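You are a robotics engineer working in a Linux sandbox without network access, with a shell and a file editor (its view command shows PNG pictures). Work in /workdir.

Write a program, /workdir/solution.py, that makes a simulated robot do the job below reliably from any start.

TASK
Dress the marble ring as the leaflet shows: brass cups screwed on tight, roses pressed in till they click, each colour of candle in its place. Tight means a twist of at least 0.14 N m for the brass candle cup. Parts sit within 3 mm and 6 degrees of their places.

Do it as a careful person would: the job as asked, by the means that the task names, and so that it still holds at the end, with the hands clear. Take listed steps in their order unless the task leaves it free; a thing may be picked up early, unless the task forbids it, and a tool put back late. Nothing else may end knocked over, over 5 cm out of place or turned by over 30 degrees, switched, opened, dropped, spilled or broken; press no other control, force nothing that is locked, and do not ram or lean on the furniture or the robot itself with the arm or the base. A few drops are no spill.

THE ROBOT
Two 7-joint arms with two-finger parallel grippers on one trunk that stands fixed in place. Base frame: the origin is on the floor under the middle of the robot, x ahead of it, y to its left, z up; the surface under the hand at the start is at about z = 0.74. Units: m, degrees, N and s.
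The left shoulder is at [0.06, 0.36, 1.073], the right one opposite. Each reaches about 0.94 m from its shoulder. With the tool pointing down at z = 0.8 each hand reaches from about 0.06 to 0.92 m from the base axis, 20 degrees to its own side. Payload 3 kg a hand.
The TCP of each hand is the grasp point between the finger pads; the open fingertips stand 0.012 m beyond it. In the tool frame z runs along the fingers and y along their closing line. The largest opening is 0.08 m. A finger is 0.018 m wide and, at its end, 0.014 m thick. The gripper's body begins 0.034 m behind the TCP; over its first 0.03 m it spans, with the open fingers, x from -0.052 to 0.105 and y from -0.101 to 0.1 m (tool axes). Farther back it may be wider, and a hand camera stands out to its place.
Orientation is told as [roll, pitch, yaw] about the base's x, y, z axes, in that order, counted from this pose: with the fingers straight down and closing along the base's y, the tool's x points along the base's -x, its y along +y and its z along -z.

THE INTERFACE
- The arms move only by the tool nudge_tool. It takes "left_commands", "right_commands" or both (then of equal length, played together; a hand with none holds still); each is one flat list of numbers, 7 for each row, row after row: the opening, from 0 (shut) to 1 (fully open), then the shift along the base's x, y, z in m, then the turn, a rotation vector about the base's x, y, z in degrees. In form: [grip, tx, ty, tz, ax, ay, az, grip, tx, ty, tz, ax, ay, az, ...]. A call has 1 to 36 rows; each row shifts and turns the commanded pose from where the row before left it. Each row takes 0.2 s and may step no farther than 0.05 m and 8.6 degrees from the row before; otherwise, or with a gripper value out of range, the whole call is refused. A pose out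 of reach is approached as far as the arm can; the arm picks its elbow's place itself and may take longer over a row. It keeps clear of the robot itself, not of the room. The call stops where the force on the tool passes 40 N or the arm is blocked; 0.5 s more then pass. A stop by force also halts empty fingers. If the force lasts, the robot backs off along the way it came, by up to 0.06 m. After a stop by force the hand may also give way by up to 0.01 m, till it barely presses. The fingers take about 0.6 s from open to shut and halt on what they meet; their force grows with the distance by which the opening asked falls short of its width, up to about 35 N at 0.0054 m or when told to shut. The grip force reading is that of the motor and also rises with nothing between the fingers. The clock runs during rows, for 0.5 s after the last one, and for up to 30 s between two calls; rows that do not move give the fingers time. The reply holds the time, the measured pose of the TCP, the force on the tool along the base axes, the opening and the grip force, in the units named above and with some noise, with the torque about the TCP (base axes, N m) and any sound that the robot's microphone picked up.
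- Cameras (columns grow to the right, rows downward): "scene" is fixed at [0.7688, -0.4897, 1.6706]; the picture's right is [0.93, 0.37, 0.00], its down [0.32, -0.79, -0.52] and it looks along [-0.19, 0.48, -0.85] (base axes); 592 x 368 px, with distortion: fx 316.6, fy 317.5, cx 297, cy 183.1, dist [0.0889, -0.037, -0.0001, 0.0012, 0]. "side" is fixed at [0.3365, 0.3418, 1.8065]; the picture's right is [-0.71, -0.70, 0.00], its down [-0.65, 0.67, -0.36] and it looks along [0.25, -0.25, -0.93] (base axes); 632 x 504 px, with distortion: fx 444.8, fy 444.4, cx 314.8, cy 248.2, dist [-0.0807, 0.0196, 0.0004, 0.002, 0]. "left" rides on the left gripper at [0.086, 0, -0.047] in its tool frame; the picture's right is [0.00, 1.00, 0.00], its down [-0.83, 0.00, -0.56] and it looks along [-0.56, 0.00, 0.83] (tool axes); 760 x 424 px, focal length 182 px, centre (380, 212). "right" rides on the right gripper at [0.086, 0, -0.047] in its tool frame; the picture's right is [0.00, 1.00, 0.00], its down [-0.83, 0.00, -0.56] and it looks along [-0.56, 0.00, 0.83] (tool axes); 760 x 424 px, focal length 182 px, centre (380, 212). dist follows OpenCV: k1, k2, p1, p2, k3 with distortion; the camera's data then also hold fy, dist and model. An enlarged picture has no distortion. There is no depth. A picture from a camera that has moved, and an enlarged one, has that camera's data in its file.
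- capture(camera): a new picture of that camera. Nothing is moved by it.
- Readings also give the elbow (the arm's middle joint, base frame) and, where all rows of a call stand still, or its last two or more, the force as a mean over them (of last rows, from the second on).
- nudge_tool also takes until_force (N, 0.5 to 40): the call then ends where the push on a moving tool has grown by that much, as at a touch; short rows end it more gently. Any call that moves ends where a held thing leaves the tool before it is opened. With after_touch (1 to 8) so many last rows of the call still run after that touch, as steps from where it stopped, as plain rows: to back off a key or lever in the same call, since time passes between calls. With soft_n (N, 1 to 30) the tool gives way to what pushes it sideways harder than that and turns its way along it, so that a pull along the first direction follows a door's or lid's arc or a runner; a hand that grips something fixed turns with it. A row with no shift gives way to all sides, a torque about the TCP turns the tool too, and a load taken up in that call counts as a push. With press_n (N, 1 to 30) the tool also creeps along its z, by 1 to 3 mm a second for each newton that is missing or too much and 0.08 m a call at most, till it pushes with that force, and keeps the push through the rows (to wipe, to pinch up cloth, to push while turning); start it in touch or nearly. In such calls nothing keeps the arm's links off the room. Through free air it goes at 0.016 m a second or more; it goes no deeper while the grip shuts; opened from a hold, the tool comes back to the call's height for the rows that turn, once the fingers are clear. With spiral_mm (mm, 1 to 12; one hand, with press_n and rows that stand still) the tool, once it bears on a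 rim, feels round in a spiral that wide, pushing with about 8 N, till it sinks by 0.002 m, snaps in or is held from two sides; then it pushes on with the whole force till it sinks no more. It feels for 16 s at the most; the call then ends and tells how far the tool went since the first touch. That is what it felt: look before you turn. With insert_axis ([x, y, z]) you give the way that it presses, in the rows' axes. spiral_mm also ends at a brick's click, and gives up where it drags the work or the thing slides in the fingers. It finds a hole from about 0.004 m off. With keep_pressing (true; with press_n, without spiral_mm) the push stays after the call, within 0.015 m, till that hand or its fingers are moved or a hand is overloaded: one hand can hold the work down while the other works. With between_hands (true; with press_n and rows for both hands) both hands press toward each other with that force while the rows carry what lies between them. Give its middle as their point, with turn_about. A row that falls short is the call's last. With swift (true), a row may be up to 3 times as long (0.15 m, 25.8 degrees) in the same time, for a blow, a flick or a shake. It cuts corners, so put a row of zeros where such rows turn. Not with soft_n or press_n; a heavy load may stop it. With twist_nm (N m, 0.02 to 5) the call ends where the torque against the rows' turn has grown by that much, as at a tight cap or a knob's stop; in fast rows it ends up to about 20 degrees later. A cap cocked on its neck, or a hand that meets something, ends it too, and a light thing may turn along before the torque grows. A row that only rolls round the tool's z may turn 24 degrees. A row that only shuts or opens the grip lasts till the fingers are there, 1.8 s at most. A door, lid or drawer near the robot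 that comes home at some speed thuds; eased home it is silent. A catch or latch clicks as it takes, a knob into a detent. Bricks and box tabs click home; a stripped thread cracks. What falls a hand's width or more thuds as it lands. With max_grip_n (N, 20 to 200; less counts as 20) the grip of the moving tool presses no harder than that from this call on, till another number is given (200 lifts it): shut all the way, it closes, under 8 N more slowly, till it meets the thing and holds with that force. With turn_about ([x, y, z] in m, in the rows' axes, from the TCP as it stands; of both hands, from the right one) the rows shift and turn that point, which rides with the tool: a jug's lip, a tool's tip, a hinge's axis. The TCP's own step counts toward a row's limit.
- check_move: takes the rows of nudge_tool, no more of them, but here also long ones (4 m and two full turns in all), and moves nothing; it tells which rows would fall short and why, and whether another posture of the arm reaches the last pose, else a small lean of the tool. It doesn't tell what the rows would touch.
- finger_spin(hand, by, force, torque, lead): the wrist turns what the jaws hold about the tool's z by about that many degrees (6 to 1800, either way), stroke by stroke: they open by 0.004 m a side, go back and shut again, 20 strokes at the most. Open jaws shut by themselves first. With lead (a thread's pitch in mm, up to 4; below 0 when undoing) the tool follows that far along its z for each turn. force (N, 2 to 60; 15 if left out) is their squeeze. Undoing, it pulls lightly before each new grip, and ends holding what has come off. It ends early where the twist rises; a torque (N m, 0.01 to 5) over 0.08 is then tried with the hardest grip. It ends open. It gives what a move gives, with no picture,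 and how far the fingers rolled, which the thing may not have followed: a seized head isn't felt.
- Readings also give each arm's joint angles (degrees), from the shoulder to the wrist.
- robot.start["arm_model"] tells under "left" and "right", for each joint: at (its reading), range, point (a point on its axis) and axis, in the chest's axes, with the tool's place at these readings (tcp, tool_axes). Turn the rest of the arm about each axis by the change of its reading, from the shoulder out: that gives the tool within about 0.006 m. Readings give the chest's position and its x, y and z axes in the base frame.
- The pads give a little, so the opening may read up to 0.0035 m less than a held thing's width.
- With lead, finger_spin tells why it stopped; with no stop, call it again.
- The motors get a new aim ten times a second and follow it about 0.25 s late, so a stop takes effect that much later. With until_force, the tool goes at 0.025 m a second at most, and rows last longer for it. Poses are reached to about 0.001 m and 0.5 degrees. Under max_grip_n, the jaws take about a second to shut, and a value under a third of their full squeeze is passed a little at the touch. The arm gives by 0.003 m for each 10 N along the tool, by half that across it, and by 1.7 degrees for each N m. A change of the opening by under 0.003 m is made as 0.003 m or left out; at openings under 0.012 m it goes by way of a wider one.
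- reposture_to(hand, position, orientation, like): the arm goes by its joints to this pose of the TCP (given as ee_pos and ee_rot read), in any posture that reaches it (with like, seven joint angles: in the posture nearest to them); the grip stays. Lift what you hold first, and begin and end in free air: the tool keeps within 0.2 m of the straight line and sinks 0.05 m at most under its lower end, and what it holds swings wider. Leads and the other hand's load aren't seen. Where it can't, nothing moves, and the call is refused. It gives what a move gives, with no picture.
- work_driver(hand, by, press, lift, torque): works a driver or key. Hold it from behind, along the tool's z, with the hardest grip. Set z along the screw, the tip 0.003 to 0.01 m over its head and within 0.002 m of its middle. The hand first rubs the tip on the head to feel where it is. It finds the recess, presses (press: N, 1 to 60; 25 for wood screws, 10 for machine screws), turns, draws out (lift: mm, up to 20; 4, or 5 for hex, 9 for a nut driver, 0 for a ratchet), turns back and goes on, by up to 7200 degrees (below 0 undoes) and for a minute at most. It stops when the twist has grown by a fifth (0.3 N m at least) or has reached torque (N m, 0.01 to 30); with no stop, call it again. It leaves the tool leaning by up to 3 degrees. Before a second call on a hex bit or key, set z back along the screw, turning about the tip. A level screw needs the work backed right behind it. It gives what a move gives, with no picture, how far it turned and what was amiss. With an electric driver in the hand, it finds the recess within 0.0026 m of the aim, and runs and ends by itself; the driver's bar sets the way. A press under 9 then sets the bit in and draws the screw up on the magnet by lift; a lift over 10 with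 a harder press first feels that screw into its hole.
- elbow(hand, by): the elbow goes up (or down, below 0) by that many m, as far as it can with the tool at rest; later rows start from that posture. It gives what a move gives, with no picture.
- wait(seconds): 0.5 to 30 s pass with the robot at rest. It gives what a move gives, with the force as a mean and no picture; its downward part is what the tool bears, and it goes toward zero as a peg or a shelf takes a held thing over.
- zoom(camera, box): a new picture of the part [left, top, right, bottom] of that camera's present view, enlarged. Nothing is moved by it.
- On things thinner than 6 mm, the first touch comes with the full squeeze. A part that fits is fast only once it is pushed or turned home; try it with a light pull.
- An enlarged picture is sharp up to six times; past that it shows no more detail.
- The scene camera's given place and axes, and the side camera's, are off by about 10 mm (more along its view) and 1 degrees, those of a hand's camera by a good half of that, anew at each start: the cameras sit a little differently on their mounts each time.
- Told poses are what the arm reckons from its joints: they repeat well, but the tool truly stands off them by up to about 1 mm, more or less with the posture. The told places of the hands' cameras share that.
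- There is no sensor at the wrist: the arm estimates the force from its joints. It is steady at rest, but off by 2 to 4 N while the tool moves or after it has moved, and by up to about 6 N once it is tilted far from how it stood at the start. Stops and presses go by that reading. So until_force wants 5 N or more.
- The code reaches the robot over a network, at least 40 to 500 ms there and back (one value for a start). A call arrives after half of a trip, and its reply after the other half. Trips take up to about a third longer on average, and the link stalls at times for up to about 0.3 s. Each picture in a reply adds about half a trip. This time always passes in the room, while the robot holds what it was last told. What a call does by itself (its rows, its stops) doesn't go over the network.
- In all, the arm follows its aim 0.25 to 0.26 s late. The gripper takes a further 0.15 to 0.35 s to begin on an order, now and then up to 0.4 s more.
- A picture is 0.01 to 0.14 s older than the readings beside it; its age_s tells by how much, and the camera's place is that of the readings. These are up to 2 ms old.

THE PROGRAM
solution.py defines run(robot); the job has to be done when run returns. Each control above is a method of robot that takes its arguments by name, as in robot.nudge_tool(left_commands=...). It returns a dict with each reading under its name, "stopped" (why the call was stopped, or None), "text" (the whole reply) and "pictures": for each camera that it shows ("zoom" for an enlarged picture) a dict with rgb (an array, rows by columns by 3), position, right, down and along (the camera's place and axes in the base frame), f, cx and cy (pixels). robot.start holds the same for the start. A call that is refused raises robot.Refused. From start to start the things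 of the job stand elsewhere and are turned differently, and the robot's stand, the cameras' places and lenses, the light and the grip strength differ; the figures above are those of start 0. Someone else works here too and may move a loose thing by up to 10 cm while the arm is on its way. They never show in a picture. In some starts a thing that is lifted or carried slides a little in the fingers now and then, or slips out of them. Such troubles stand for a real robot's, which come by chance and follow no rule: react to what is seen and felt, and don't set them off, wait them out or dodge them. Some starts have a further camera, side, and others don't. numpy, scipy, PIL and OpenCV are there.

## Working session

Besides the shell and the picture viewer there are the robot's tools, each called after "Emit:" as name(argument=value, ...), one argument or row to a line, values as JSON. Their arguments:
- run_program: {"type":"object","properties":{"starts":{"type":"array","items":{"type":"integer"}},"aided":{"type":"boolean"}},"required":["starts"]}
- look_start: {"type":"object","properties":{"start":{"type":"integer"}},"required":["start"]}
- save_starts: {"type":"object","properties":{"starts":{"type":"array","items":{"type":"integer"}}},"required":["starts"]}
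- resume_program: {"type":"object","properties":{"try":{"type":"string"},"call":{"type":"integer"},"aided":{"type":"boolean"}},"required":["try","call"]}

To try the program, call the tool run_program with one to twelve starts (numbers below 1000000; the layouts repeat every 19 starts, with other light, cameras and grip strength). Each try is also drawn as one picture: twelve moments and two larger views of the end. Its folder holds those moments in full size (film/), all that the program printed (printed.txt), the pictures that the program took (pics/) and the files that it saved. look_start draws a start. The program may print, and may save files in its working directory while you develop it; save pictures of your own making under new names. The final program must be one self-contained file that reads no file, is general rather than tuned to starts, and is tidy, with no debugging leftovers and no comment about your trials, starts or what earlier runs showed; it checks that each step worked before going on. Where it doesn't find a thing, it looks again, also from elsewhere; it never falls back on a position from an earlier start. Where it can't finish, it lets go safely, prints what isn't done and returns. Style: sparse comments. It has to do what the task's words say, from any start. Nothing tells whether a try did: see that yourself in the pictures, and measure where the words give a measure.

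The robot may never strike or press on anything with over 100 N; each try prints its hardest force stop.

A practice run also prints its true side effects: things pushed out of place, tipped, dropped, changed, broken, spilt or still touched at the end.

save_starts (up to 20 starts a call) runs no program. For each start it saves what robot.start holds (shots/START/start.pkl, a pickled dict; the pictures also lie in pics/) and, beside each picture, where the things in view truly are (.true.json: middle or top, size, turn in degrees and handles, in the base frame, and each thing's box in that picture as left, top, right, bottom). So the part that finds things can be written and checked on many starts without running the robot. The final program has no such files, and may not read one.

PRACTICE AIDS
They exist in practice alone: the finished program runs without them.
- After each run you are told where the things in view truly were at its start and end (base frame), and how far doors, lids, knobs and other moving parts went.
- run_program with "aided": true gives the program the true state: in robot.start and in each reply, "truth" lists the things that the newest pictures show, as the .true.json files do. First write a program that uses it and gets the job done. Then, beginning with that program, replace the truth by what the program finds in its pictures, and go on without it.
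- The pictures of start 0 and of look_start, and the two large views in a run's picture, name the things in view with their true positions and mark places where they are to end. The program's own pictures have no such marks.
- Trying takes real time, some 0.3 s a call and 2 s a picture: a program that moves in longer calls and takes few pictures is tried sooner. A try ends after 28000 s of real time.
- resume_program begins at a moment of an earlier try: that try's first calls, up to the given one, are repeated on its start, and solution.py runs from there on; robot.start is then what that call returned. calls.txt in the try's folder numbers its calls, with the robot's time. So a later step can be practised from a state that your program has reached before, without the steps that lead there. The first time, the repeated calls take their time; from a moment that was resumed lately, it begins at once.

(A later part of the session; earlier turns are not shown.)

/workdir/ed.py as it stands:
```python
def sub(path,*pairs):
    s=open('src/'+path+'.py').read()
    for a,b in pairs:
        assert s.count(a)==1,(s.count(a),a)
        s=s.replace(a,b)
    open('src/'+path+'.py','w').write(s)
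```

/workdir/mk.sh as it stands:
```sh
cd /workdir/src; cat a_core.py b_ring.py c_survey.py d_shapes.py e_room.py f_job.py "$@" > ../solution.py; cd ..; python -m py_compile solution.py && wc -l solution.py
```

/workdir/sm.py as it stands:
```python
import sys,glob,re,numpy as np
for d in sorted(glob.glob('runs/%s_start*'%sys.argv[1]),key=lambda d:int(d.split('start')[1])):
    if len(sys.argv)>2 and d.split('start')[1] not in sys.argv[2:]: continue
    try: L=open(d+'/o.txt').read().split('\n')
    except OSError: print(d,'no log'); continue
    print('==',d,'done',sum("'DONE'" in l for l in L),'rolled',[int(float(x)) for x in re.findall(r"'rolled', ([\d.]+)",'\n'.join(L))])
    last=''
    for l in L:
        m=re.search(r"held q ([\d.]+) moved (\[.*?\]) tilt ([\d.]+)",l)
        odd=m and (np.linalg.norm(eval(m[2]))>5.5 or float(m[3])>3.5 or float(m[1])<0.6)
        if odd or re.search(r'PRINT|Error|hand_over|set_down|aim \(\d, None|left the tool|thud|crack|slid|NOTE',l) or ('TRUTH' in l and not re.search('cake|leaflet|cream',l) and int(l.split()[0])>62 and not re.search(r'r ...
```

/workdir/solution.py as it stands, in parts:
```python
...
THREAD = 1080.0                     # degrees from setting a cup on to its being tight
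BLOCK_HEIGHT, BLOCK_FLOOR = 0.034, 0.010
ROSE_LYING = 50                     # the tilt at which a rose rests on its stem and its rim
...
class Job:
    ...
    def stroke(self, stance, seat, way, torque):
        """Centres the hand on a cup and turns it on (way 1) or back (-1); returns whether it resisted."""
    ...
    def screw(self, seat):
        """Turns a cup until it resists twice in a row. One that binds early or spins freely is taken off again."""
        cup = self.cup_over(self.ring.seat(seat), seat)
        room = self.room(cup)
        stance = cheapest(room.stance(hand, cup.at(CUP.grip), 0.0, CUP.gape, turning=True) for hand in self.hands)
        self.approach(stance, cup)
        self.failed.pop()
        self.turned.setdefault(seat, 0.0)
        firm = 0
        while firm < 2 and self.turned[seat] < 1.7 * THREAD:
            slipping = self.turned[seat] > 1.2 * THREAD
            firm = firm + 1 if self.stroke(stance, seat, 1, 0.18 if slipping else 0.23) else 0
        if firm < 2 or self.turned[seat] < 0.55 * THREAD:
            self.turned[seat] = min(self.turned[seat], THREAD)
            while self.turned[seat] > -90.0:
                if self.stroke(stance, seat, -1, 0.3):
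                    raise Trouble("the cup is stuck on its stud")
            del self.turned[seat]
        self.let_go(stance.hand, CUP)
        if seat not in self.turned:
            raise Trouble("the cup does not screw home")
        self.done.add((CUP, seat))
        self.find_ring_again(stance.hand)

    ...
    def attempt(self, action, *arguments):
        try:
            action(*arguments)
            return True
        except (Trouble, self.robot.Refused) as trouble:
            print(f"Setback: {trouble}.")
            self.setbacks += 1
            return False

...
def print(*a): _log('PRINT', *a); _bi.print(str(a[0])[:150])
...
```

Emit:
run_program(
  starts=[116,117,118,119,120,121,122,123,124,125,126,127],
  aided=true,
)

```text
start 116: the program ran to its end; ended at 1255 s after 658 calls; force stops 0; side effects: none; picture: runs/031_start116/film.png
truly, at the start (base frame, m): red dinner candle middle [0.543, 0.004, 0.776], turned 92.0 degrees; yellow dinner candle middle [0.628, -0.125, 0.796], turned -73.0 degrees; green dinner candle middle [0.677, -0.286, 0.806], turned -73.0 degrees; purple dinner candle middle [0.645, -0.179, 0.816], turned -73.0 degrees; brass candle cup middle [0.846, 0.269, 0.755], turned 118.0 degrees; brass candle cup middle [0.804, 0.199, 0.755], turned -25.0 degrees; brass candle cup middle [0.464, -0.134, 0.755], turned -108.0 degrees; brass candle cup middle [0.641, -0.397, 0.755], turned 79.0 degrees; pink wax rose middle [0.542, 0.279, 0.757], turned 121.0 degrees; pink wax rose middle [0.67, 0.291, 0.757], turned 165.0 degrees; pink wax rose middle [0.59, 0.391, 0.757], turned -172.0 degrees; pink wax rose middle [0.621, 0.187, 0.757], turned 56.0 degrees; candle block middle [0.653, -0.206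, 0.757], turned -73.0 degrees; marble ring middle [0.684, 0.04, 0.756], turned -90.0 degrees; yellow wax cake wedge middle [0.625, -0.465, 0.763], turned 110.0 degrees; cream centre candle middle [0.725, -0.46, 0.785], turned -90.0 degrees
truly, at the end (base frame, m): red dinner candle middle [0.629, 0.099, 0.813], turned 93.0 degrees; yellow dinner candle middle [0.739, 0.101, 0.823], turned -143.0 degrees; green dinner candle middle [0.741, -0.008, 0.833], turned -57.0 degrees; purple dinner candle middle [0.631, -0.01, 0.843], turned -40.0 degrees; brass candle cup middle [0.739, 0.102, 0.779], turned 131.0 degrees; brass candle cup middle [0.628, 0.099, 0.779], turned -29.0 degrees; brass candle cup middle [0.63, -0.011, 0.779], turned -69.0 degrees; brass candle cup middle [0.741, -0.009, 0.779], turned 162.0 degrees; pink wax rose middle [0.606, 0.044, 0.769], turned 21.0 degrees; pink wax rose middle [0.762, 0.047, 0.769], turned 67.0 degrees; pink wax rose middle [0.686, -0.033, 0.769], turned -163.0 degrees; pink wax rose middle [0.683, 0.123, 0.769], turned 93.0 degrees; pink wax cake wedge middle [0.62, -0.565, 0.763], turned 80.0 degrees; yellow wax cake wedge middle [0.625, -0.465, 0.763], turned 110.0 degrees; teal cake stand middle [0.67, -0.72, 0.758], turned -90.0 degrees; brown wax cake wedge middle [0.725, -0.56, 0.763], turned 60.0 degrees
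The ring is dressed.

start 117: the program ran to its end; ended at 1615 s after 924 calls; force stops 0; side effects: none; picture: runs/031_start117/film.png
truly, at the start (base frame, m): red dinner candle middle [0.708, -0.232, 0.776], turned -47.0 degrees; yellow dinner candle middle [0.601, -0.171, 0.796], turned -85.0 degrees; green dinner candle middle [0.617, -0.338, 0.806], turned -85.0 degrees; purple dinner candle middle [0.607, -0.226, 0.816], turned -85.0 degrees; brass candle cup middle [0.431, 0.23, 0.755], turned 50.0 degrees; brass candle cup middle [0.675, 0.451, 0.755], turned -155.0 degrees; brass candle cup middle [0.746, -0.356, 0.755], turned -140.0 degrees; brass candle cup middle [0.516, -0.253, 0.755], turned 70.0 degrees; pink wax rose middle [0.486, 0.275, 0.757], turned 13.0 degrees; pink wax rose middle [0.814, 0.317, 0.757], turned -21.0 degrees; pink wax rose middle [0.499, 0.222, 0.757], turned -94.0 degrees; pink wax rose middle [0.733, 0.143, 0.757], turned -26.0 degrees; candle block middle [0.609, -0.254, 0.757], turned -85.0 degrees; yellow wax cake wedge middle [0.525, -0.515, 0.763], turned 110.0 degrees; rose rack middle [0.63, 0.25, 0.75], turned -90.0 degrees; cream centre candle middle [0.625, -0.51, 0.785], turned -90.0 degrees
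truly, at the end (base frame, m): red dinner candle middle [0.529, 0.04, 0.813], turned -10.0 degrees; yellow dinner candle middle [0.64, 0.038, 0.823], turned -120.0 degrees; green dinner candle middle [0.638, -0.073, 0.833], turned -55.0 degrees; purple dinner candle middle [0.528, -0.071, 0.843], turned -86.0 degrees; brass candle cup middle [0.639, 0.038, 0.779], turned 53.0 degrees; brass candle cup middle [0.529, 0.039, 0.779], turned -150.0 degrees; brass candle cup middle [0.638, -0.072, 0.779], turned -163.0 degrees; brass candle cup middle [0.528, -0.071, 0.779], turned 69.0 degrees; pink wax rose middle [0.584, 0.062, 0.769], turned -104.0 degrees; pink wax rose middle [0.583, -0.094, 0.769], turned -98.0 degrees; pink wax rose middle [0.505, -0.016, 0.769], turned -166.0 degrees; pink wax rose middle [0.661, -0.017, 0.769], turned -65.0 degrees; pink wax cake wedge middle [0.52, -0.615, 0.763], turned 80.0 degrees; yellow wax cake wedge middle [0.525, -0.515, 0.763], turned 110.0 degrees; cream centre candle middle [0.625, -0.51, 0.785], turned -90.0 degrees; brown wax cake wedge middle [0.625, -0.61, 0.763], turned 60.0 degrees
Setback: the left hand was stopped on its way: stopped in row 7 (left hand): the held thing left the tool; the commanded pose is now the measured one.
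Setback: the rose is not where it was.
The ring is dressed.

start 118: the program ran to its end; ended at 1401 s after 627 calls; force stops 0; side effects: none; picture: runs/031_start118/film.png
truly, at the start (base frame, m): red dinner candle middle [0.502, -0.199, 0.776], turned -143.0 degrees; yellow dinner candle middle [0.678, -0.175, 0.796], turned -103.0 degrees; green dinner candle middle [0.641, -0.339, 0.806], turned -103.0 degrees; purple dinner candle middle [0.666, -0.23, 0.816], turned -103.0 degrees; brass candle cup middle [0.701, 0.172, 0.755], turned -149.0 degrees; brass candle cup middle [0.514, 0.138, 0.755], turned -129.0 degrees; brass candle cup middle [0.465, -0.283, 0.755], turned 132.0 degrees; brass candle cup middle [0.791, -0.325, 0.755], turned -107.0 degrees; pink wax rose middle [0.562, 0.214, 0.757], turned -122.0 degrees; pink wax rose middle [0.38, 0.023, 0.757], turned 85.0 degrees; pink wax rose middle [0.448, 0.15, 0.757], turned 117.0 degrees; pink wax rose middle [0.74, 0.315, 0.757], turned 130.0 degrees; cream centre candle middle [0.625, -0.51, 0.785], turned -90.0 degrees; yellow wax cake wedge middle [0.525, -0.515, 0.763], turned 110.0 degrees; marble ring middle [0.584, -0.01, 0.756], turned -90.0 degrees; pink wax cake wedge middle [0.52, -0.615, 0.763], turned 80.0 degrees
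truly, at the end (base frame, m): red dinner candle middle [0.531, 0.049, 0.813], turned -123.0 degrees; yellow dinner candle middle [0.641, 0.049, 0.823], turned -49.0 degrees; green dinner candle middle [0.64, -0.062, 0.833], turned -123.0 degrees; purple dinner candle middle [0.53, -0.061, 0.843], turned -132.0 degrees; brass candle cup middle [0.53, 0.049, 0.779], turned -144.0 degrees; brass candle cup middle [0.64, 0.049, 0.779], turned -88.0 degrees; brass candle cup middle [0.53, -0.061, 0.779], turned 116.0 degrees; brass candle cup middle [0.64, -0.062, 0.779], turned 69.0 degrees; pink wax rose middle [0.507, -0.006, 0.769], turned 155.0 degrees; pink wax rose middle [0.585, -0.084, 0.769], turned 92.0 degrees; pink wax rose middle [0.663, -0.007, 0.769], turned 20.0 degrees; pink wax rose middle [0.585, 0.072, 0.769], turned 120.0 degrees; pink wax cake wedge middle [0.52, -0.615, 0.763], turned 80.0 degrees; yellow wax cake wedge middle [0.525, -0.515, 0.763], turned 110.0 degrees; cream centre candle middle [0.625, -0.51, 0.785], turned -90.0 degrees; brown wax cake wedge middle [0.625, -0.61, 0.763], turned 60.0 degrees
The ring is dressed.

start 119: the program ran to its end; ended at 1431 s after 675 calls; force stops 0; side effects: none; picture: runs/031_start119/film.png
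truly, at the start (base frame, m): red dinner candle middle [0.549, -0.277, 0.776], turned 86.0 degrees; yellow dinner candle middle [0.651, -0.117, 0.796], turned -96.0 degrees; green dinner candle middle [0.635, -0.285, 0.806], turned -96.0 degrees; purple dinner candle middle [0.646, -0.173, 0.816], turned -96.0 degrees; brass candle cup middle [0.727, 0.236, 0.755], turned -121.0 degrees; brass candle cup middle [0.417, 0.287, 0.755], turned -172.0 degrees; brass candle cup middle [0.681, -0.052, 0.755], turned -110.0 degrees; brass candle cup middle [0.72, -0.175, 0.755], turned -139.0 degrees; pink wax rose middle [0.41, 0.178, 0.757], turned 143.0 degrees; pink wax rose middle [0.506, 0.324, 0.757], turned -75.0 degrees; pink wax rose middle [0.589, 0.502, 0.757], turned 88.0 degrees; pink wax rose middle [0.765, 0.475, 0.757], turned 121.0 degrees; candle block middle [0.643, -0.201, 0.757], turned -96.0 degrees; cream centre candle middle [0.625, -0.41, 0.785], turned -90.0 degrees; yellow wax cake wedge middle [0.525, -0.415, 0.763], turned 110.0 degrees; rose rack middle [0.63, 0.35, 0.75], turned -90.0 degrees
truly, at the end (base frame, m): red dinner candle middle [0.528, 0.143, 0.813], turned 123.0 degrees; yellow dinner candle middle [0.638, 0.145, 0.823], turned -132.0 degrees; green dinner candle middle [0.639, 0.034, 0.833], turned -124.0 degrees; purple dinner candle middle [0.53, 0.033, 0.843], turned -138.0 degrees; brass candle cup middle [0.527, 0.144, 0.779], turned -117.0 degrees; brass candle cup middle [0.529, 0.033, 0.779], turned -173.0 degrees; brass candle cup middle [0.638, 0.145, 0.779], turned -104.0 degrees; brass candle cup middle [0.639, 0.035, 0.779], turned 81.0 degrees; pink wax rose middle [0.582, 0.167, 0.769], turned 141.0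 degrees; pink wax rose middle [0.584, 0.011, 0.769], turned -70.0 degrees; pink wax rose middle [0.661, 0.09, 0.769], turned 28.0 degrees; pink wax rose middle [0.505, 0.088, 0.769], turned 56.0 degrees; pink wax cake wedge middle [0.52, -0.515, 0.763], turned 80.0 degrees; teal cake stand middle [0.57, -0.67, 0.758], turned -90.0 degrees; yellow wax cake wedge middle [0.525, -0.415, 0.763], turned 110.0 degrees; brown wax cake wedge middle [0.625, -0.51, 0.763], turned 60.0 degrees
Setback: the cup is not where it was.
The ring is dressed.

start 120: the program ran to its end; ended at 1203 s after 648 calls; force stops 1, the hardest at 40 N; side effects: none; picture: runs/031_start120/film.png
truly, at the start (base frame, m): red dinner candle middle [0.47, -0.21, 0.776], turned 98.0 degrees; yellow dinner candle middle [0.644, -0.257, 0.796], turned -98.0 degrees; green dinner candle middle [0.62, -0.423, 0.806], turned -98.0 degrees; purple dinner candle middle [0.636, -0.312, 0.816], turned -98.0 degrees; brass candle cup middle [0.759, 0.132, 0.755], turned 36.0 degrees; brass candle cup middle [0.42, 0.097, 0.755], turned 93.0 degrees; brass candle cup middle [0.437, -0.399, 0.755], turned 22.0 degrees; brass candle cup middle [0.51, -0.323, 0.755], turned 121.0 degrees; pink wax rose middle [0.52, 0.326, 0.757], turned -5.0 degrees; pink wax rose middle [0.787, 0.251, 0.757], turned 126.0 degrees; pink wax rose middle [0.706, 0.17, 0.757], turned 96.0 degrees; pink wax rose middle [0.513, 0.126, 0.757], turned 104.0 degrees; rose rack middle [0.63, 0.2, 0.75], turned -90.0 degrees; candle block middle [0.632, -0.34, 0.757], turned -98.0 degrees; marble ring middle [0.584, -0.06, 0.756], turned -90.0 degrees; yellow wax cake wedge middle [0.525, -0.565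, 0.763], turned 110.0 degrees
truly, at the end (base frame, m): red dinner candle middle [0.533, -0.004, 0.813], turned 102.0 degrees; yellow dinner candle middle [0.643, -0.007, 0.823], turned -72.0 degrees; green dinner candle middle [0.641, -0.117, 0.833], turned -124.0 degrees; purple dinner candle middle [0.531, -0.114, 0.843], turned -145.0 degrees; brass candle cup middle [0.643, -0.006, 0.779], turned 84.0 degrees; brass candle cup middle [0.533, -0.004, 0.779], turned 94.0 degrees; brass candle cup middle [0.641, -0.117, 0.779], turned 22.0 degrees; brass candle cup middle [0.53, -0.114, 0.779], turned 137.0 degrees; pink wax rose middle [0.665, -0.062, 0.769], turned -104.0 degrees; pink wax rose middle [0.588, 0.018, 0.769], turned 118.0 degrees; pink wax rose middle [0.509, -0.058, 0.769], turned 25.0 degrees; pink wax rose middle [0.585, -0.138, 0.769], turned 108.0 degrees; yellow wax cake wedge middle [0.525, -0.565, 0.763], turned 110.0 degrees; pink wax cake wedge middle [0.52, -0.665, 0.763], turned 80.0 degrees; cream centre candle middle [0.625, -0.56, 0.785], turned -90.0 degrees; brown wax cake wedge middle [0.625, -0.66, 0.763], turned 60.0 degrees
The ring is dressed.

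start 121: the program ran to its end; ended at 1346 s after 731 calls; force stops 0; side effects: none; picture: runs/031_start121/film.png
truly, at the start (base frame, m): red dinner candle middle [0.685, -0.302, 0.776], turned -44.0 degrees; yellow dinner candle middle [0.563, -0.222, 0.796], turned -72.0 degrees; green dinner candle middle [0.616, -0.381, 0.806], turned -72.0 degrees; purple dinner candle middle [0.581, -0.275, 0.816], turned -72.0 degrees; brass candle cup middle [0.721, 0.225, 0.755], turned -177.0 degrees; brass candle cup middle [0.734, 0.391, 0.755], turned 141.0 degrees; brass candle cup middle [0.431, -0.295, 0.755], turned 24.0 degrees; brass candle cup middle [0.739, -0.426, 0.755], turned 163.0 degrees; pink wax rose middle [0.349, 0.168, 0.757], turned 20.0 degrees; pink wax rose middle [0.656, 0.348, 0.757], turned 162.0 degrees; pink wax rose middle [0.338, 0.084, 0.757], turned 27.0 degrees; pink wax rose middle [0.688, -0.217, 0.757], turned -78.0 degrees; rose rack middle [0.63, 0.2, 0.75], turned -90.0 degrees; marble ring middle [0.584, -0.06, 0.756], turned -90.0 degrees; candle block middle [0.59, -0.302, 0.757], turned -72.0 degrees; yellow wax cake wedge middle [0.525, -0.565, 0.763], turned 110.0 degrees
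truly, at the end (base frame, m): red dinner candle middle [0.528, 0.0, 0.813], turned -67.0 degrees; yellow dinner candle middle [0.638, 0.002, 0.823], turned -155.0 degrees; green dinner candle middle [0.64, -0.107, 0.833], turned -61.0 degrees; purple dinner candle middle [0.53, -0.111, 0.843], turned -38.0 degrees; brass candle cup middle [0.527, -0.001, 0.779], turned -156.0 degrees; brass candle cup middle [0.637, 0.002, 0.779], turned 145.0 degrees; brass candle cup middle [0.64, -0.108, 0.779], turned 25.0 degrees; brass candle cup middle [0.53, -0.111, 0.779], turned 51.0 degrees; pink wax rose middle [0.585, -0.132, 0.769], turned 18.0 degrees; pink wax rose middle [0.581, 0.024, 0.769], turned 86.0 degrees; pink wax rose middle [0.661, -0.052, 0.769], turned 52.0 degrees; pink wax rose middle [0.505, -0.056, 0.769], turned -174.0 degrees; yellow wax cake wedge middle [0.525, -0.565, 0.763], turned 110.0 degrees; pink wax cake wedge middle [0.52, -0.665, 0.763], turned 80.0 degrees; cream centre candle middle [0.625, -0.56, 0.785], turned -90.0 degrees; brown wax cake wedge middle [0.625, -0.66, 0.763], turned 60.0 degrees
Setback: the rose is not where it was.
The ring is dressed.

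start 122: the program ran to its end; ended at 1134 s after 634 calls; force stops 0; side effects: none; picture: runs/031_start122/film.png
truly, at the start (base frame, m): red dinner candle middle [0.513, -0.141, 0.776], turned 8.0 degrees; yellow dinner candle middle [0.632, -0.118, 0.796], turned -91.0 degrees; green dinner candle middle [0.63, -0.286, 0.806], turned -91.0 degrees; purple dinner candle middle [0.632, -0.174, 0.816], turned -91.0 degrees; brass candle cup middle [0.414, -0.097, 0.755], turned -38.0 degrees; brass candle cup middle [0.449, 0.242, 0.755], turned 138.0 degrees; brass candle cup middle [0.762, -0.209, 0.755], turned 108.0 degrees; brass candle cup middle [0.442, -0.176, 0.755], turned 106.0 degrees; pink wax rose middle [0.527, 0.36, 0.757], turned 88.0 degrees; pink wax rose middle [0.708, 0.215, 0.757], turned 30.0 degrees; pink wax rose middle [0.457, 0.363, 0.757], turned -34.0 degrees; pink wax rose middle [0.388, 0.113, 0.757], turned 128.0 degrees; yellow wax cake wedge middle [0.525, -0.465, 0.763], turned 110.0 degrees; leaflet middle [0.868, 0.105, 0.873], turned -90.0 degrees; rose rack middle [0.63, 0.3, 0.75], turned -90.0 degrees; marble ring middle [0.584, 0.04, 0.756], turned -90.0 degrees
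truly, at the end (base frame, m): red dinner candle middle [0.523, 0.087, 0.813], turned -58.0 degrees; yellow dinner candle middle [0.633, 0.09, 0.823], turned -166.0 degrees; green dinner candle middle [0.636, -0.019, 0.833], turned -123.0 degrees; purple dinner candle middle [0.527, -0.023, 0.843], turned -138.0 degrees; brass candle cup middle [0.636, -0.02, 0.779], turned 0.0 degrees; brass candle cup middle [0.633, 0.09, 0.779], turned 145.0 degrees; brass candle cup middle [0.522, 0.087, 0.779], turned 102.0 degrees; brass candle cup middle [0.526, -0.023, 0.779], turned 126.0 degrees; pink wax rose middle [0.657, 0.036, 0.769], turned -6.0 degrees; pink wax rose middle [0.582, -0.044, 0.769], turned -166.0 degrees; pink wax rose middle [0.501, 0.031, 0.769], turned -116.0 degrees; pink wax rose middle [0.577, 0.111, 0.769], turned 123.0 degrees; pink wax cake wedge middle [0.52, -0.565, 0.763], turned 80.0 degrees; yellow wax cake wedge middle [0.525, -0.465, 0.763], turned 110.0 degrees; teal cake stand middle [0.57, -0.72, 0.758], turned -90.0 degrees; brown wax cake wedge middle [0.625, -0.56, 0.763], turned 60.0 degrees
The ring is dressed.

start 123: the program ran to its end; ended at 1229 s after 664 calls; force stops 0; side effects: none; picture: runs/031_start123/film.png
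truly, at the start (base frame, m): red dinner candle middle [0.492, 0.114, 0.776], turned 53.0 degrees; yellow dinner candle middle [0.512, -0.092, 0.796], turned -60.0 degrees; green dinner candle middle [0.596, -0.237, 0.806], turned -60.0 degrees; purple dinner candle middle [0.54, -0.14, 0.816], turned -60.0 degrees; brass candle cup middle [0.497, 0.406, 0.755], turned -3.0 degrees; brass candle cup middle [0.578, 0.366, 0.755], turned -157.0 degrees; brass candle cup middle [0.675, -0.252, 0.755], turned -132.0 degrees; brass candle cup middle [0.583, -0.317, 0.755], turned -166.0 degrees; pink wax rose middle [0.761, 0.491, 0.757], turned 41.0 degrees; pink wax rose middle [0.612, 0.246, 0.757], turned -155.0 degrees; pink wax rose middle [0.526, 0.264, 0.757], turned 57.0 degrees; pink wax rose middle [0.782, 0.224, 0.757], turned 55.0 degrees; candle block middle [0.554, -0.165, 0.757], turned -60.0 degrees; cream centre candle middle [0.675, -0.41, 0.785], turned -90.0 degrees; yellow wax cake wedge middle [0.575, -0.415, 0.763], turned 110.0 degrees; marble ring middle [0.634, 0.09, 0.756], turned -90.0 degrees
truly, at the end (base frame, m): red dinner candle middle [0.576, 0.137, 0.813], turned 55.0 degrees; yellow dinner candle middle [0.687, 0.137, 0.823], turned -95.0 degrees; green dinner candle middle [0.687, 0.027, 0.833], turned -56.0 degrees; purple dinner candle middle [0.576, 0.027, 0.843], turned -38.0 degrees; brass candle cup middle [0.687, 0.137, 0.779], turned -1.0 degrees; brass candle cup middle [0.576, 0.137, 0.779], turned -159.0 degrees; brass candle cup middle [0.687, 0.026, 0.779], turned 77.0 degrees; brass candle cup middle [0.576, 0.026, 0.779], turned -98.0 degrees; pink wax rose middle [0.71, 0.081, 0.769], turned -58.0 degrees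; pink wax rose middle [0.631, 0.004, 0.769], turned -146.0 degrees; pink wax rose middle [0.554, 0.082, 0.769], turned -16.0 degrees; pink wax rose middle [0.632, 0.16, 0.769], turned 92.0 degrees; pink wax cake wedge middle [0.57, -0.515, 0.763], turned 80.0 degrees; teal cake stand middle [0.62, -0.67, 0.758], turned -90.0 degrees; yellow wax cake wedge middle [0.575, -0.415, 0.763], turned 110.0 degrees; brown wax cake wedge middle [0.675, -0.51, 0.763], turned 60.0 degrees
The ring is dressed.

start 124: the program ran to its end; ended at 1271 s after 618 calls; force stops 0; side effects: none; picture: runs/031_start124/film.png
truly, at the start (base frame, m): red dinner candle middle [0.491, -0.435, 0.776], turned 18.0 degrees; yellow dinner candle middle [0.619, -0.338, 0.796], turned -93.0 degrees; green dinner candle middle [0.61, -0.506, 0.806], turned -93.0 degrees; purple dinner candle middle [0.616, -0.394, 0.816], turned -93.0 degrees; brass candle cup middle [0.529, 0.234, 0.755], turned 14.0 degrees; brass candle cup middle [0.446, 0.309, 0.755], turned 74.0 degrees; brass candle cup middle [0.434, -0.003, 0.755], turned 140.0 degrees; brass candle cup middle [0.446, -0.348, 0.755], turned -75.0 degrees; pink wax rose middle [0.535, 0.091, 0.757], turned 152.0 degrees; pink wax rose middle [0.765, 0.164, 0.757], turned 89.0 degrees; pink wax rose middle [0.699, 0.091, 0.757], turned -127.0 degrees; pink wax rose middle [0.476, 0.166, 0.757], turned 13.0 degrees; candle block middle [0.614, -0.422, 0.757], turned -93.0 degrees; rose rack middle [0.63, 0.15, 0.75], turned -90.0 degrees; marble ring middle [0.584, -0.11, 0.756], turned -90.0 degrees; yellow wax cake wedge middle [0.525, -0.615, 0.763], turned 110.0 degrees
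truly, at the end (base frame, m): red dinner candle middle [0.53, -0.061, 0.813], turned 19.0 degrees; yellow dinner candle middle [0.64, -0.057, 0.823], turned -128.0 degrees; green dinner candle middle [0.643, -0.167, 0.833], turned -125.0 degrees; purple dinner candle middle [0.534, -0.171, 0.843], turned -138.0 degrees; brass candle cup middle [0.529, -0.061, 0.779], turned 15.0 degrees; brass candle cup middle [0.639, -0.057, 0.779], turned 73.0 degrees; brass candle cup middle [0.534, -0.172, 0.779], turned 148.0 degrees; brass candle cup middle [0.644, -0.167, 0.779], turned -61.0 degrees; pink wax rose middle [0.59, -0.192, 0.769], turned 161.0 degrees; pink wax rose middle [0.583, -0.036, 0.769], turned 113.0 degrees; pink wax rose middle [0.508, -0.117, 0.769], turned 149.0 degrees; pink wax rose middle [0.664, -0.111, 0.769], turned 129.0 degrees; yellow wax cake wedge middle [0.525, -0.615, 0.763], turned 110.0 degrees; pink wax cake wedge middle [0.52, -0.715, 0.763], turned 80.0 degrees; cream centre candle middle [0.625, -0.61, 0.785], turned -90.0 degrees; brown wax cake wedge middle [0.625, -0.71, 0.763], turned 60.0 degrees
The ring is dressed.

start 125: the program ran to its end; ended at 1179 s after 639 calls; force stops 1, the hardest at 40 N; side effects: none; picture: runs/031_start125/film.png
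truly, at the start (base frame, m): red dinner candle middle [0.695, -0.41, 0.776], turned 7.0 degrees; yellow dinner candle middle [0.621, -0.235, 0.796], turned -113.0 degrees; green dinner candle middle [0.555, -0.39, 0.806], turned -113.0 degrees; purple dinner candle middle [0.599, -0.287, 0.816], turned -113.0 degrees; brass candle cup middle [0.524, 0.085, 0.755], turned -130.0 degrees; brass candle cup middle [0.694, 0.145, 0.755], turned 57.0 degrees; brass candle cup middle [0.341, -0.284, 0.755], turned 79.0 degrees; brass candle cup middle [0.464, -0.217, 0.755], turned 16.0 degrees; pink wax rose middle [0.384, 0.077, 0.757], turned 150.0 degrees; pink wax rose middle [0.494, 0.288, 0.757], turned -95.0 degrees; pink wax rose middle [0.493, 0.174, 0.757], turned 149.0 degrees; pink wax rose middle [0.709, 0.254, 0.757], turned -164.0 degrees; candle block middle [0.588, -0.312, 0.757], turned -113.0 degrees; yellow wax cake wedge middle [0.525, -0.565, 0.763], turned 110.0 degrees; cream centre candle middle [0.625, -0.56, 0.785], turned -90.0 degrees; marble ring middle [0.584, -0.06, 0.756], turned -90.0 degrees
truly, at the end (base frame, m): red dinner candle middle [0.526, -0.004, 0.813], turned 9.0 degrees; yellow dinner candle middle [0.637, -0.008, 0.823], turned -104.0 degrees; green dinner candle middle [0.632, -0.119, 0.833], turned -127.0 degrees; purple dinner candle middle [0.522, -0.114, 0.843], turned -143.0 degrees; brass candle cup middle [0.632, -0.118, 0.779], turned -62.0 degrees; brass candle cup middle [0.636, -0.008, 0.779], turned 57.0 degrees; brass candle cup middle [0.526, -0.003, 0.779], turned 118.0 degrees; brass candle cup middle [0.521, -0.114, 0.779], turned 22.0 degrees; pink wax rose middle [0.576, -0.139, 0.769], turned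 -40.0 degrees; pink wax rose middle [0.501, -0.057, 0.769], turned 174.0 degrees; pink wax rose middle [0.657, -0.064, 0.769], turned 57.0 degrees; pink wax rose middle [0.582, 0.017, 0.769], turned -174.0 degrees; yellow wax cake wedge middle [0.525, -0.565, 0.763], turned 110.0 degrees; pink wax cake wedge middle [0.52, -0.665, 0.763], turned 80.0 degrees; cream centre candle middle [0.625, -0.56, 0.785], turned -90.0 degrees; brown wax cake wedge middle [0.625, -0.66, 0.763], turned 60.0 degrees
The ring is dressed.

start 126: the program ran to its end; ended at 1112 s after 648 calls; force stops 0; side effects: none; picture: runs/031_start126/film.png
truly, at the start (base frame, m): red dinner candle middle [0.707, -0.22, 0.776], turned 33.0 degrees; yellow dinner candle middle [0.612, -0.24, 0.796], turned -82.0 degrees; green dinner candle middle [0.636, -0.406, 0.806], turned -82.0 degrees; purple dinner candle middle [0.62, -0.295, 0.816], turned -82.0 degrees; brass candle cup middle [0.621, 0.275, 0.755], turned 4.0 degrees; brass candle cup middle [0.441, 0.263, 0.755], turned 175.0 degrees; brass candle cup middle [0.432, -0.07, 0.755], turned 152.0 degrees; brass candle cup middle [0.756, -0.432, 0.755], turned -36.0 degrees; pink wax rose middle [0.448, 0.118, 0.757], turned -13.0 degrees; pink wax rose middle [0.766, 0.12, 0.757], turned -83.0 degrees; pink wax rose middle [0.609, 0.21, 0.757], turned 101.0 degrees; pink wax rose middle [0.437, 0.201, 0.757], turned 110.0 degrees; rose rack middle [0.68, 0.2, 0.75], turned -90.0 degrees; candle block middle [0.624, -0.323, 0.757], turned -82.0 degrees; marble ring middle [0.634, -0.06, 0.756], turned -90.0 degrees; cream centre candle middle [0.675, -0.56, 0.785], turned -90.0 degrees
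truly, at the end (base frame, m): red dinner candle middle [0.579, -0.003, 0.813], turned 95.0 degrees; yellow dinner candle middle [0.689, -0.002, 0.823], turned -29.0 degrees; green dinner candle middle [0.69, -0.113, 0.833], turned -56.0 degrees; purple dinner candle middle [0.58, -0.113, 0.843], turned -38.0 degrees; brass candle cup middle [0.689, -0.003, 0.779], turned 42.0 degrees; brass candle cup middle [0.579, -0.003, 0.779], turned 126.0 degrees; brass candle cup middle [0.579, -0.114, 0.779], turned 138.0 degrees; brass candle cup middle [0.69, -0.113, 0.779], turned -50.0 degrees; pink wax rose middle [0.712, -0.058, 0.769], turned 82.0 degrees; pink wax rose middle [0.635, -0.136, 0.769], turned -65.0 degrees; pink wax rose middle [0.634, 0.02, 0.769], turned 71.0 degrees; pink wax rose middle [0.556, -0.058, 0.769], turned 23.0 degrees; yellow wax cake wedge middle [0.575, -0.565, 0.763], turned 110.0 degrees; pink wax cake wedge middle [0.57, -0.665, 0.763], turned 80.0 degrees; cream centre candle middle [0.675, -0.56, 0.785], turned -90.0 degrees; brown wax cake wedge middle [0.675, -0.66, 0.763], turned 60.0 degrees
The ring is dressed.

start 127: the program ran to its end; ended at 1159 s after 642 calls; force stops 0; side effects: none; picture: runs/031_start127/film.png
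truly, at the start (base frame, m): red dinner candle middle [0.53, -0.399, 0.776], turned 35.0 degrees; yellow dinner candle middle [0.657, -0.246, 0.796], turned -92.0 degrees; green dinner candle middle [0.652, -0.414, 0.806], turned -92.0 degrees; purple dinner candle middle [0.655, -0.302, 0.816], turned -92.0 degrees; brass candle cup middle [0.503, 0.137, 0.755], turned 5.0 degrees; brass candle cup middle [0.386, 0.084, 0.755], turned -134.0 degrees; brass candle cup middle [0.736, -0.213, 0.755], turned 153.0 degrees; brass candle cup middle [0.459, -0.3, 0.755], turned 93.0 degrees; pink wax rose middle [0.662, 0.356, 0.757], turned 20.0 degrees; pink wax rose middle [0.437, -0.006, 0.757], turned -52.0 degrees; pink wax rose middle [0.561, 0.116, 0.757], turned 47.0 degrees; pink wax rose middle [0.623, 0.089, 0.757], turned -167.0 degrees; yellow wax cake wedge middle [0.575, -0.565, 0.763], turned 110.0 degrees; candle block middle [0.654, -0.33, 0.757], turned -92.0 degrees; cream centre candle middle [0.675, -0.56, 0.785], turned -90.0 degrees; pink wax cake wedge middle [0.57, -0.665, 0.763], turned 80.0 degrees
truly, at the end (base frame, m): red dinner candle middle [0.578, -0.002, 0.813], turned 34.0 degrees; yellow dinner candle middle [0.688, -0.003, 0.823], turned -68.0 degrees; green dinner candle middle [0.687, -0.114, 0.833], turned -120.0 degrees; purple dinner candle middle [0.576, -0.113, 0.843], turned -136.0 degrees; brass candle cup middle [0.578, -0.002, 0.779], turned 9.0 degrees; brass candle cup middle [0.688, -0.003, 0.779], turned -132.0 degrees; brass candle cup middle [0.576, -0.112, 0.779], turned 167.0 degrees; brass candle cup middle [0.687, -0.114, 0.779], turned 104.0 degrees; pink wax rose middle [0.633, 0.02, 0.769], turned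 64.0 degrees; pink wax rose middle [0.631, -0.136, 0.769], turned 111.0 degrees; pink wax rose middle [0.554, -0.057, 0.769], turned -37.0 degrees; pink wax rose middle [0.71, -0.059, 0.769], turned -96.0 degrees; yellow wax cake wedge middle [0.575, -0.565, 0.763], turned 110.0 degrees; pink wax cake wedge middle [0.57, -0.665, 0.763], turned 80.0 degrees; cream centre candle middle [0.675, -0.56, 0.785], turned -90.0 degrees; brown wax cake wedge middle [0.675, -0.66, 0.763], turned 60.0 degrees
The ring is dressed.
```

```bash
cd /workdir && python sm.py 031 | grep -v "is dressed" | cut -c1-170 | head -60; grep -h "passed its limit" runs/031_*/o.txt | cut -c1-220
```

```text
== runs/031_start116 done 12 rolled [1080, 1096, 1080, 1080]
164  316 fit cup held q 0.88 moved [3.6, 2.7, -3.5] tilt 5.1 ('err', [1.2, 2.7, -2.9], 1)
== runs/031_start117 done 12 rolled [1080, 1114, 1080, 1097]
270  500 fit cup held q 0.89 moved [0.2, 0.1, -1.0] tilt 4.3 ('err', [1.1, 0.6, -1.7], 0)
442  874 TRUTH pink wax rose [0.747, 0.221, 0.757] 180 -26.0
442  874    nudge l {} [722.1, 215.2, 833.7] [0.2, 0.4, -2.8] F [-1.4, -0.1, 0.0] o 0.0  stopped in row 7 (left hand): the held thing left the tool; the comman 
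442  874 hover TROUBLE the left hand was stopped on its way: stopped in row 7 (left hand): the held thing left the tool; the commanded pose is now the measured one
442  874 insert TROUBLE the left hand was stopped on its way: stopped in row 7 (left hand): the held thing left the tool; the commanded pose is now the measured one
442  874 PRINT Setback: the left hand was stopped on its way: stopped in row 7 (left hand): the held thing left the tool; the commanded pose is now the measured one.
482  943 NOTE any rose q 0.98 guess [745.0, 220.0, 762.0] tilt 0 fit tilt 180 to -180 ('err', [0.7, -0.4, -3.8], 180)
608 1136 set_down ([490.0, 202.0, 754.0], 115)
617 1142 NOTE any rose q 0.96 guess [490.0, 202.0, 754.0] tilt 115 fit tilt 180 to -180 ('err', [-0.2, 0.1, -3.8], 180)
639 1176 set_down ([490.0, 201.0, 754.0], 105)
648 1182 NOTE any rose q 0.92 guess [490.0, 201.0, 754.0] tilt 105 fit tilt 91 to 27 ('err', [-1.3, -0.4, -1.1], 90)
665 1207 set_down ([479.0, 195.0, 754.0], 50)
674 1213 NOTE any rose q 0.97 guess [479.0, 195.0, 754.0] tilt 50 fit tilt 52 to 31 ('err', [0.4, -0.2, -2.5], 51)
689 1232 NOTE check left hand would fall short: row 12, 13 (row 12: joint 1 at its end (1 is at the shoulder); short by 0.024 m and 19.0 degrees; another posture of the a
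707 1275 fit rose held q 0.80 moved [-1.3, 0.0, 6.0] tilt 0.3 ('err', [-7.6, 4.9, 2.9], 49)
731 1348 PRINT Setback: the rose is not where it was.
769 1408 NOTE any rose q 0.94 guess [571.0, -69.0, 779.0] tilt 0 fit tilt 50 to 29 ('err', [0.3, 1.3, -0.2], 50)
849 1525 aim (1, None)
== runs/031_start118 done 12 rolled [1080, 1080, 1080, 1152]
== runs/031_start119 done 12 rolled [1080, 1087, 1080, 1080]
232  543 TRUTH brass candle cup [0.724, 0.012, 0.755] 0 -108.0
235  546 PRINT Setback: the cup is not where it was.
275  631 NOTE any cup q 0.95 guess [724.0, 13.0, 756.0] tilt 0 fit tilt 0 to 0 ('err', [0.3, -0.2, -0.3], 0)
== runs/031_start120 done 12 rolled [1086, 1080, 1092, 1072]
== runs/031_start121 done 12 rolled [1115, 1086, 1097, 1080]
472  971 PRINT Setback: the rose is not where it was.
510 1035 NOTE any rose q 0.83 guess [680.0, -153.0, 764.0] tilt 0 fit tilt 112 to 97 ('err', [-0.5, -0.2, 1.3], 108)
560 1112 set_down ([485.0, 154.0, 759.0], 84)
570 1128 NOTE any rose q 0.92 guess [485.0, 154.0, 759.0] tilt 84 fit tilt 92 to -13 ('err', [0.3, 0.3, 0.8], 90)
590 1159 set_down ([480.0, 156.0, 757.0], 50)
599 1167 NOTE any rose q 0.94 guess [480.0, 156.0, 757.0] tilt 50 fit tilt 52 to 5 ('err', [1.3, -0.0, -0.5], 51)
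== runs/031_start122 done 12 rolled [1080, 1080, 1080, 1080]
241  458 fit cup held q 0.92 moved [-0.5, -0.1, -0.4] tilt 6.0 ('err', [0.8, 1.2, -0.3], 0)
324  647 fit cup held q 0.91 moved [1.3, -0.2, -0.2] tilt 4.5 ('err', [-0.9, 0.2, 0.3], 0)
== runs/031_start123 done 12 rolled [1080, 1080, 1080, 1112]
 85  146 fit cup held q 0.91 moved [0.2, -0.4, -0.6] tilt 4.2 ('err', [1.4, 0.4, -0.9], 0)
== runs/031_start124 done 12 rolled [1080, 1080, 1087, 1080]
== runs/031_start125 done 12 rolled [1080, 1096, 1080, 1080]
== runs/031_start126 done 12 rolled [1080, 1115, 1080, 1080]
== runs/031_start127 done 12 rolled [1093, 1080, 1077, 1080]
262  507 fit cup held q 0.83 moved [-1.4, -0.8, 0.7] tilt 4.5 ('err', [0.8, -0.4, 1.5], 1)
470  950    nudge r {'press_n': 20} [587.6, -138.1, 798.3] [-0.1, 0.1, -2.1] F [0.6, 0.6, 1.4] o 0.0008  stopped in row 3 (right hand): the force on the tool passed its limit  ['heard: snap']
463  930    nudge r {'press_n': 20} [503.3, -56.7, 798.8] [-0.1, -0.1, -0.7] F [-0.2, -0.2, 2.1] o 0.0  stopped in row 3 (right hand): the force on the tool passed its limit  ['heard: snap']
```

View /workdir/runs/030_start112/film.png

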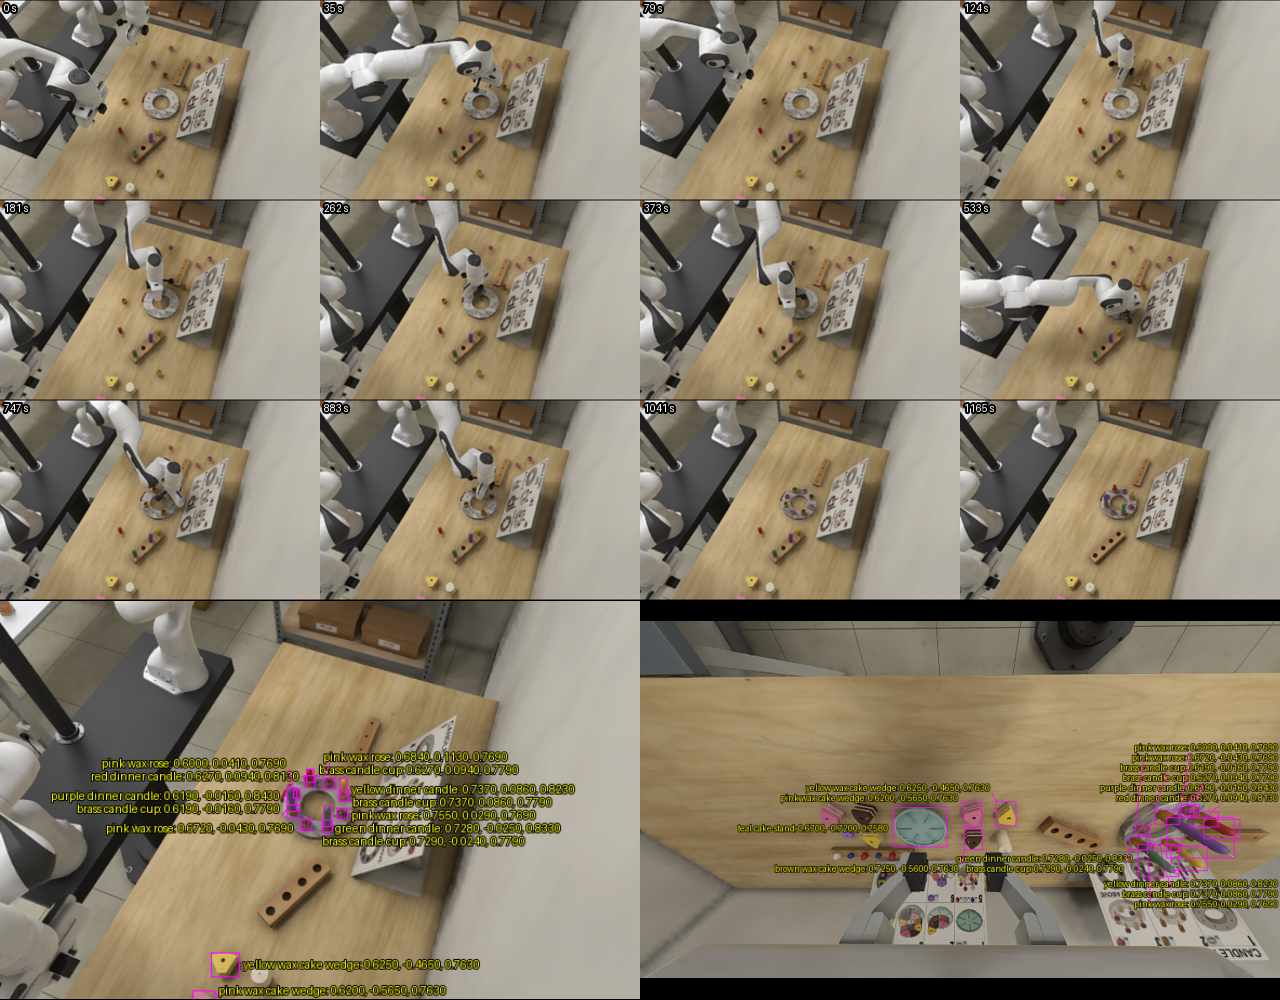

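```bash
cd /workdir && cat > /tmp/e.py <<'EOF'
exec(open('ed.py').read())
sub('f_job',('''        except (Trouble, self.robot.Refused) as trouble:
''','''        except (Trouble, self.robot.Refused, ValueError, cv2.error) as trouble:
'''),
('''            slipping = self.turned[seat] > 1.2 * THREAD
            firm = firm + 1 if self.stroke(stance, seat, 1, 0.18 if slipping else 0.23) else 0
''','''            torque = TIGHT_TORQUE if self.turned[seat] < 1.2 * THREAD else LEAST_TORQUE
            firm = firm + 1 if self.stroke(stance, seat, 1, torque) else 0
'''),
('''if self.stroke(stance, seat, -1, 0.3):''','''if self.stroke(stance, seat, -1, UNDO_TORQUE):'''))
sub('a_core',('''BLOCK_HEIGHT, BLOCK_FLOOR''','''TIGHT_TORQUE, UNDO_TORQUE = 0.23, 0.3
LEAST_TORQUE = 0.18                 # still tight, for fingers that slip before the full torque
BLOCK_HEIGHT, BLOCK_FLOOR'''))
EOF
python /tmp/e.py && sh mk.sh && awk 'length>120' solution.py | wc -l; grep -n "#" solution.py | cut -c1-150; grep -n -i -E "truth|open\(|pickle|debug|todo|start [0-9]" solution.py; python - <<'EOF'
import ast,re
src=open('/workdir/solution.py').read()
t=ast.parse(src)
names=[n.name for n in ast.walk(t) if isinstance(n,(ast.FunctionDef,ast.ClassDef))]
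for n in t.body:
    if isinstance(n,ast.Assign):
        for x in ast.walk(n.targets[0]):
            if isinstance(x,ast.Name): names.append(x.id)
    if isinstance(n,(ast.Import,ast.ImportFrom)): names+= [a.asname or a.name for a in n.names]
print('unused:',[n for n in names if len(re.findall(r'\b'+n+r'\b',src))<2])
EOF
cp solution.py final_v1.py
```

```text
1490 solution.py
0
18:REACH = 0.712                       # shoulder to wrist, with the elbow still bent
28:THREAD = 1080.0                     # degrees from setting a cup on to its being tight
30:LEAST_TORQUE = 0.18                 # still tight, for fingers that slip before the full torque
32:ROSE_LYING = 50                     # the tilt at which a rose rests on its stem and its rim
40:    profile: tuple                  # (height, radius) of its coloured body
194:        self.load = None                # the held part's pose in the tool frame
533:        self.height[np.logical_and.accumulate(wide) & (x < ring.centre[0] - 0.1)] = 0.002       # off the near edge
576:            if kind not in CANDLES and long:        # two that touch
655:# A freedom is a likely shift and turn of a part, in six numbers.
926:        self.turned = {}                # the seats where fastening has begun, with the degrees turned there
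931:    # Moving
993:    # Finding things
1127:    # Handling
1276:    # Fastening
1356:    # The order of the work
1393:            self.placed.add((part.kind, seat))      # a part that slipped out may be in its seat, too
1409:        parts = [part for part in parts if part.kind in CANDLES and part.tilt > 45.0] or parts      # fallen ones first
1432:                hand.load = Pose(kind, -(kind.height + 0.005) * axis, axis)     # it may still hang by its wick
unused: ['run']
```

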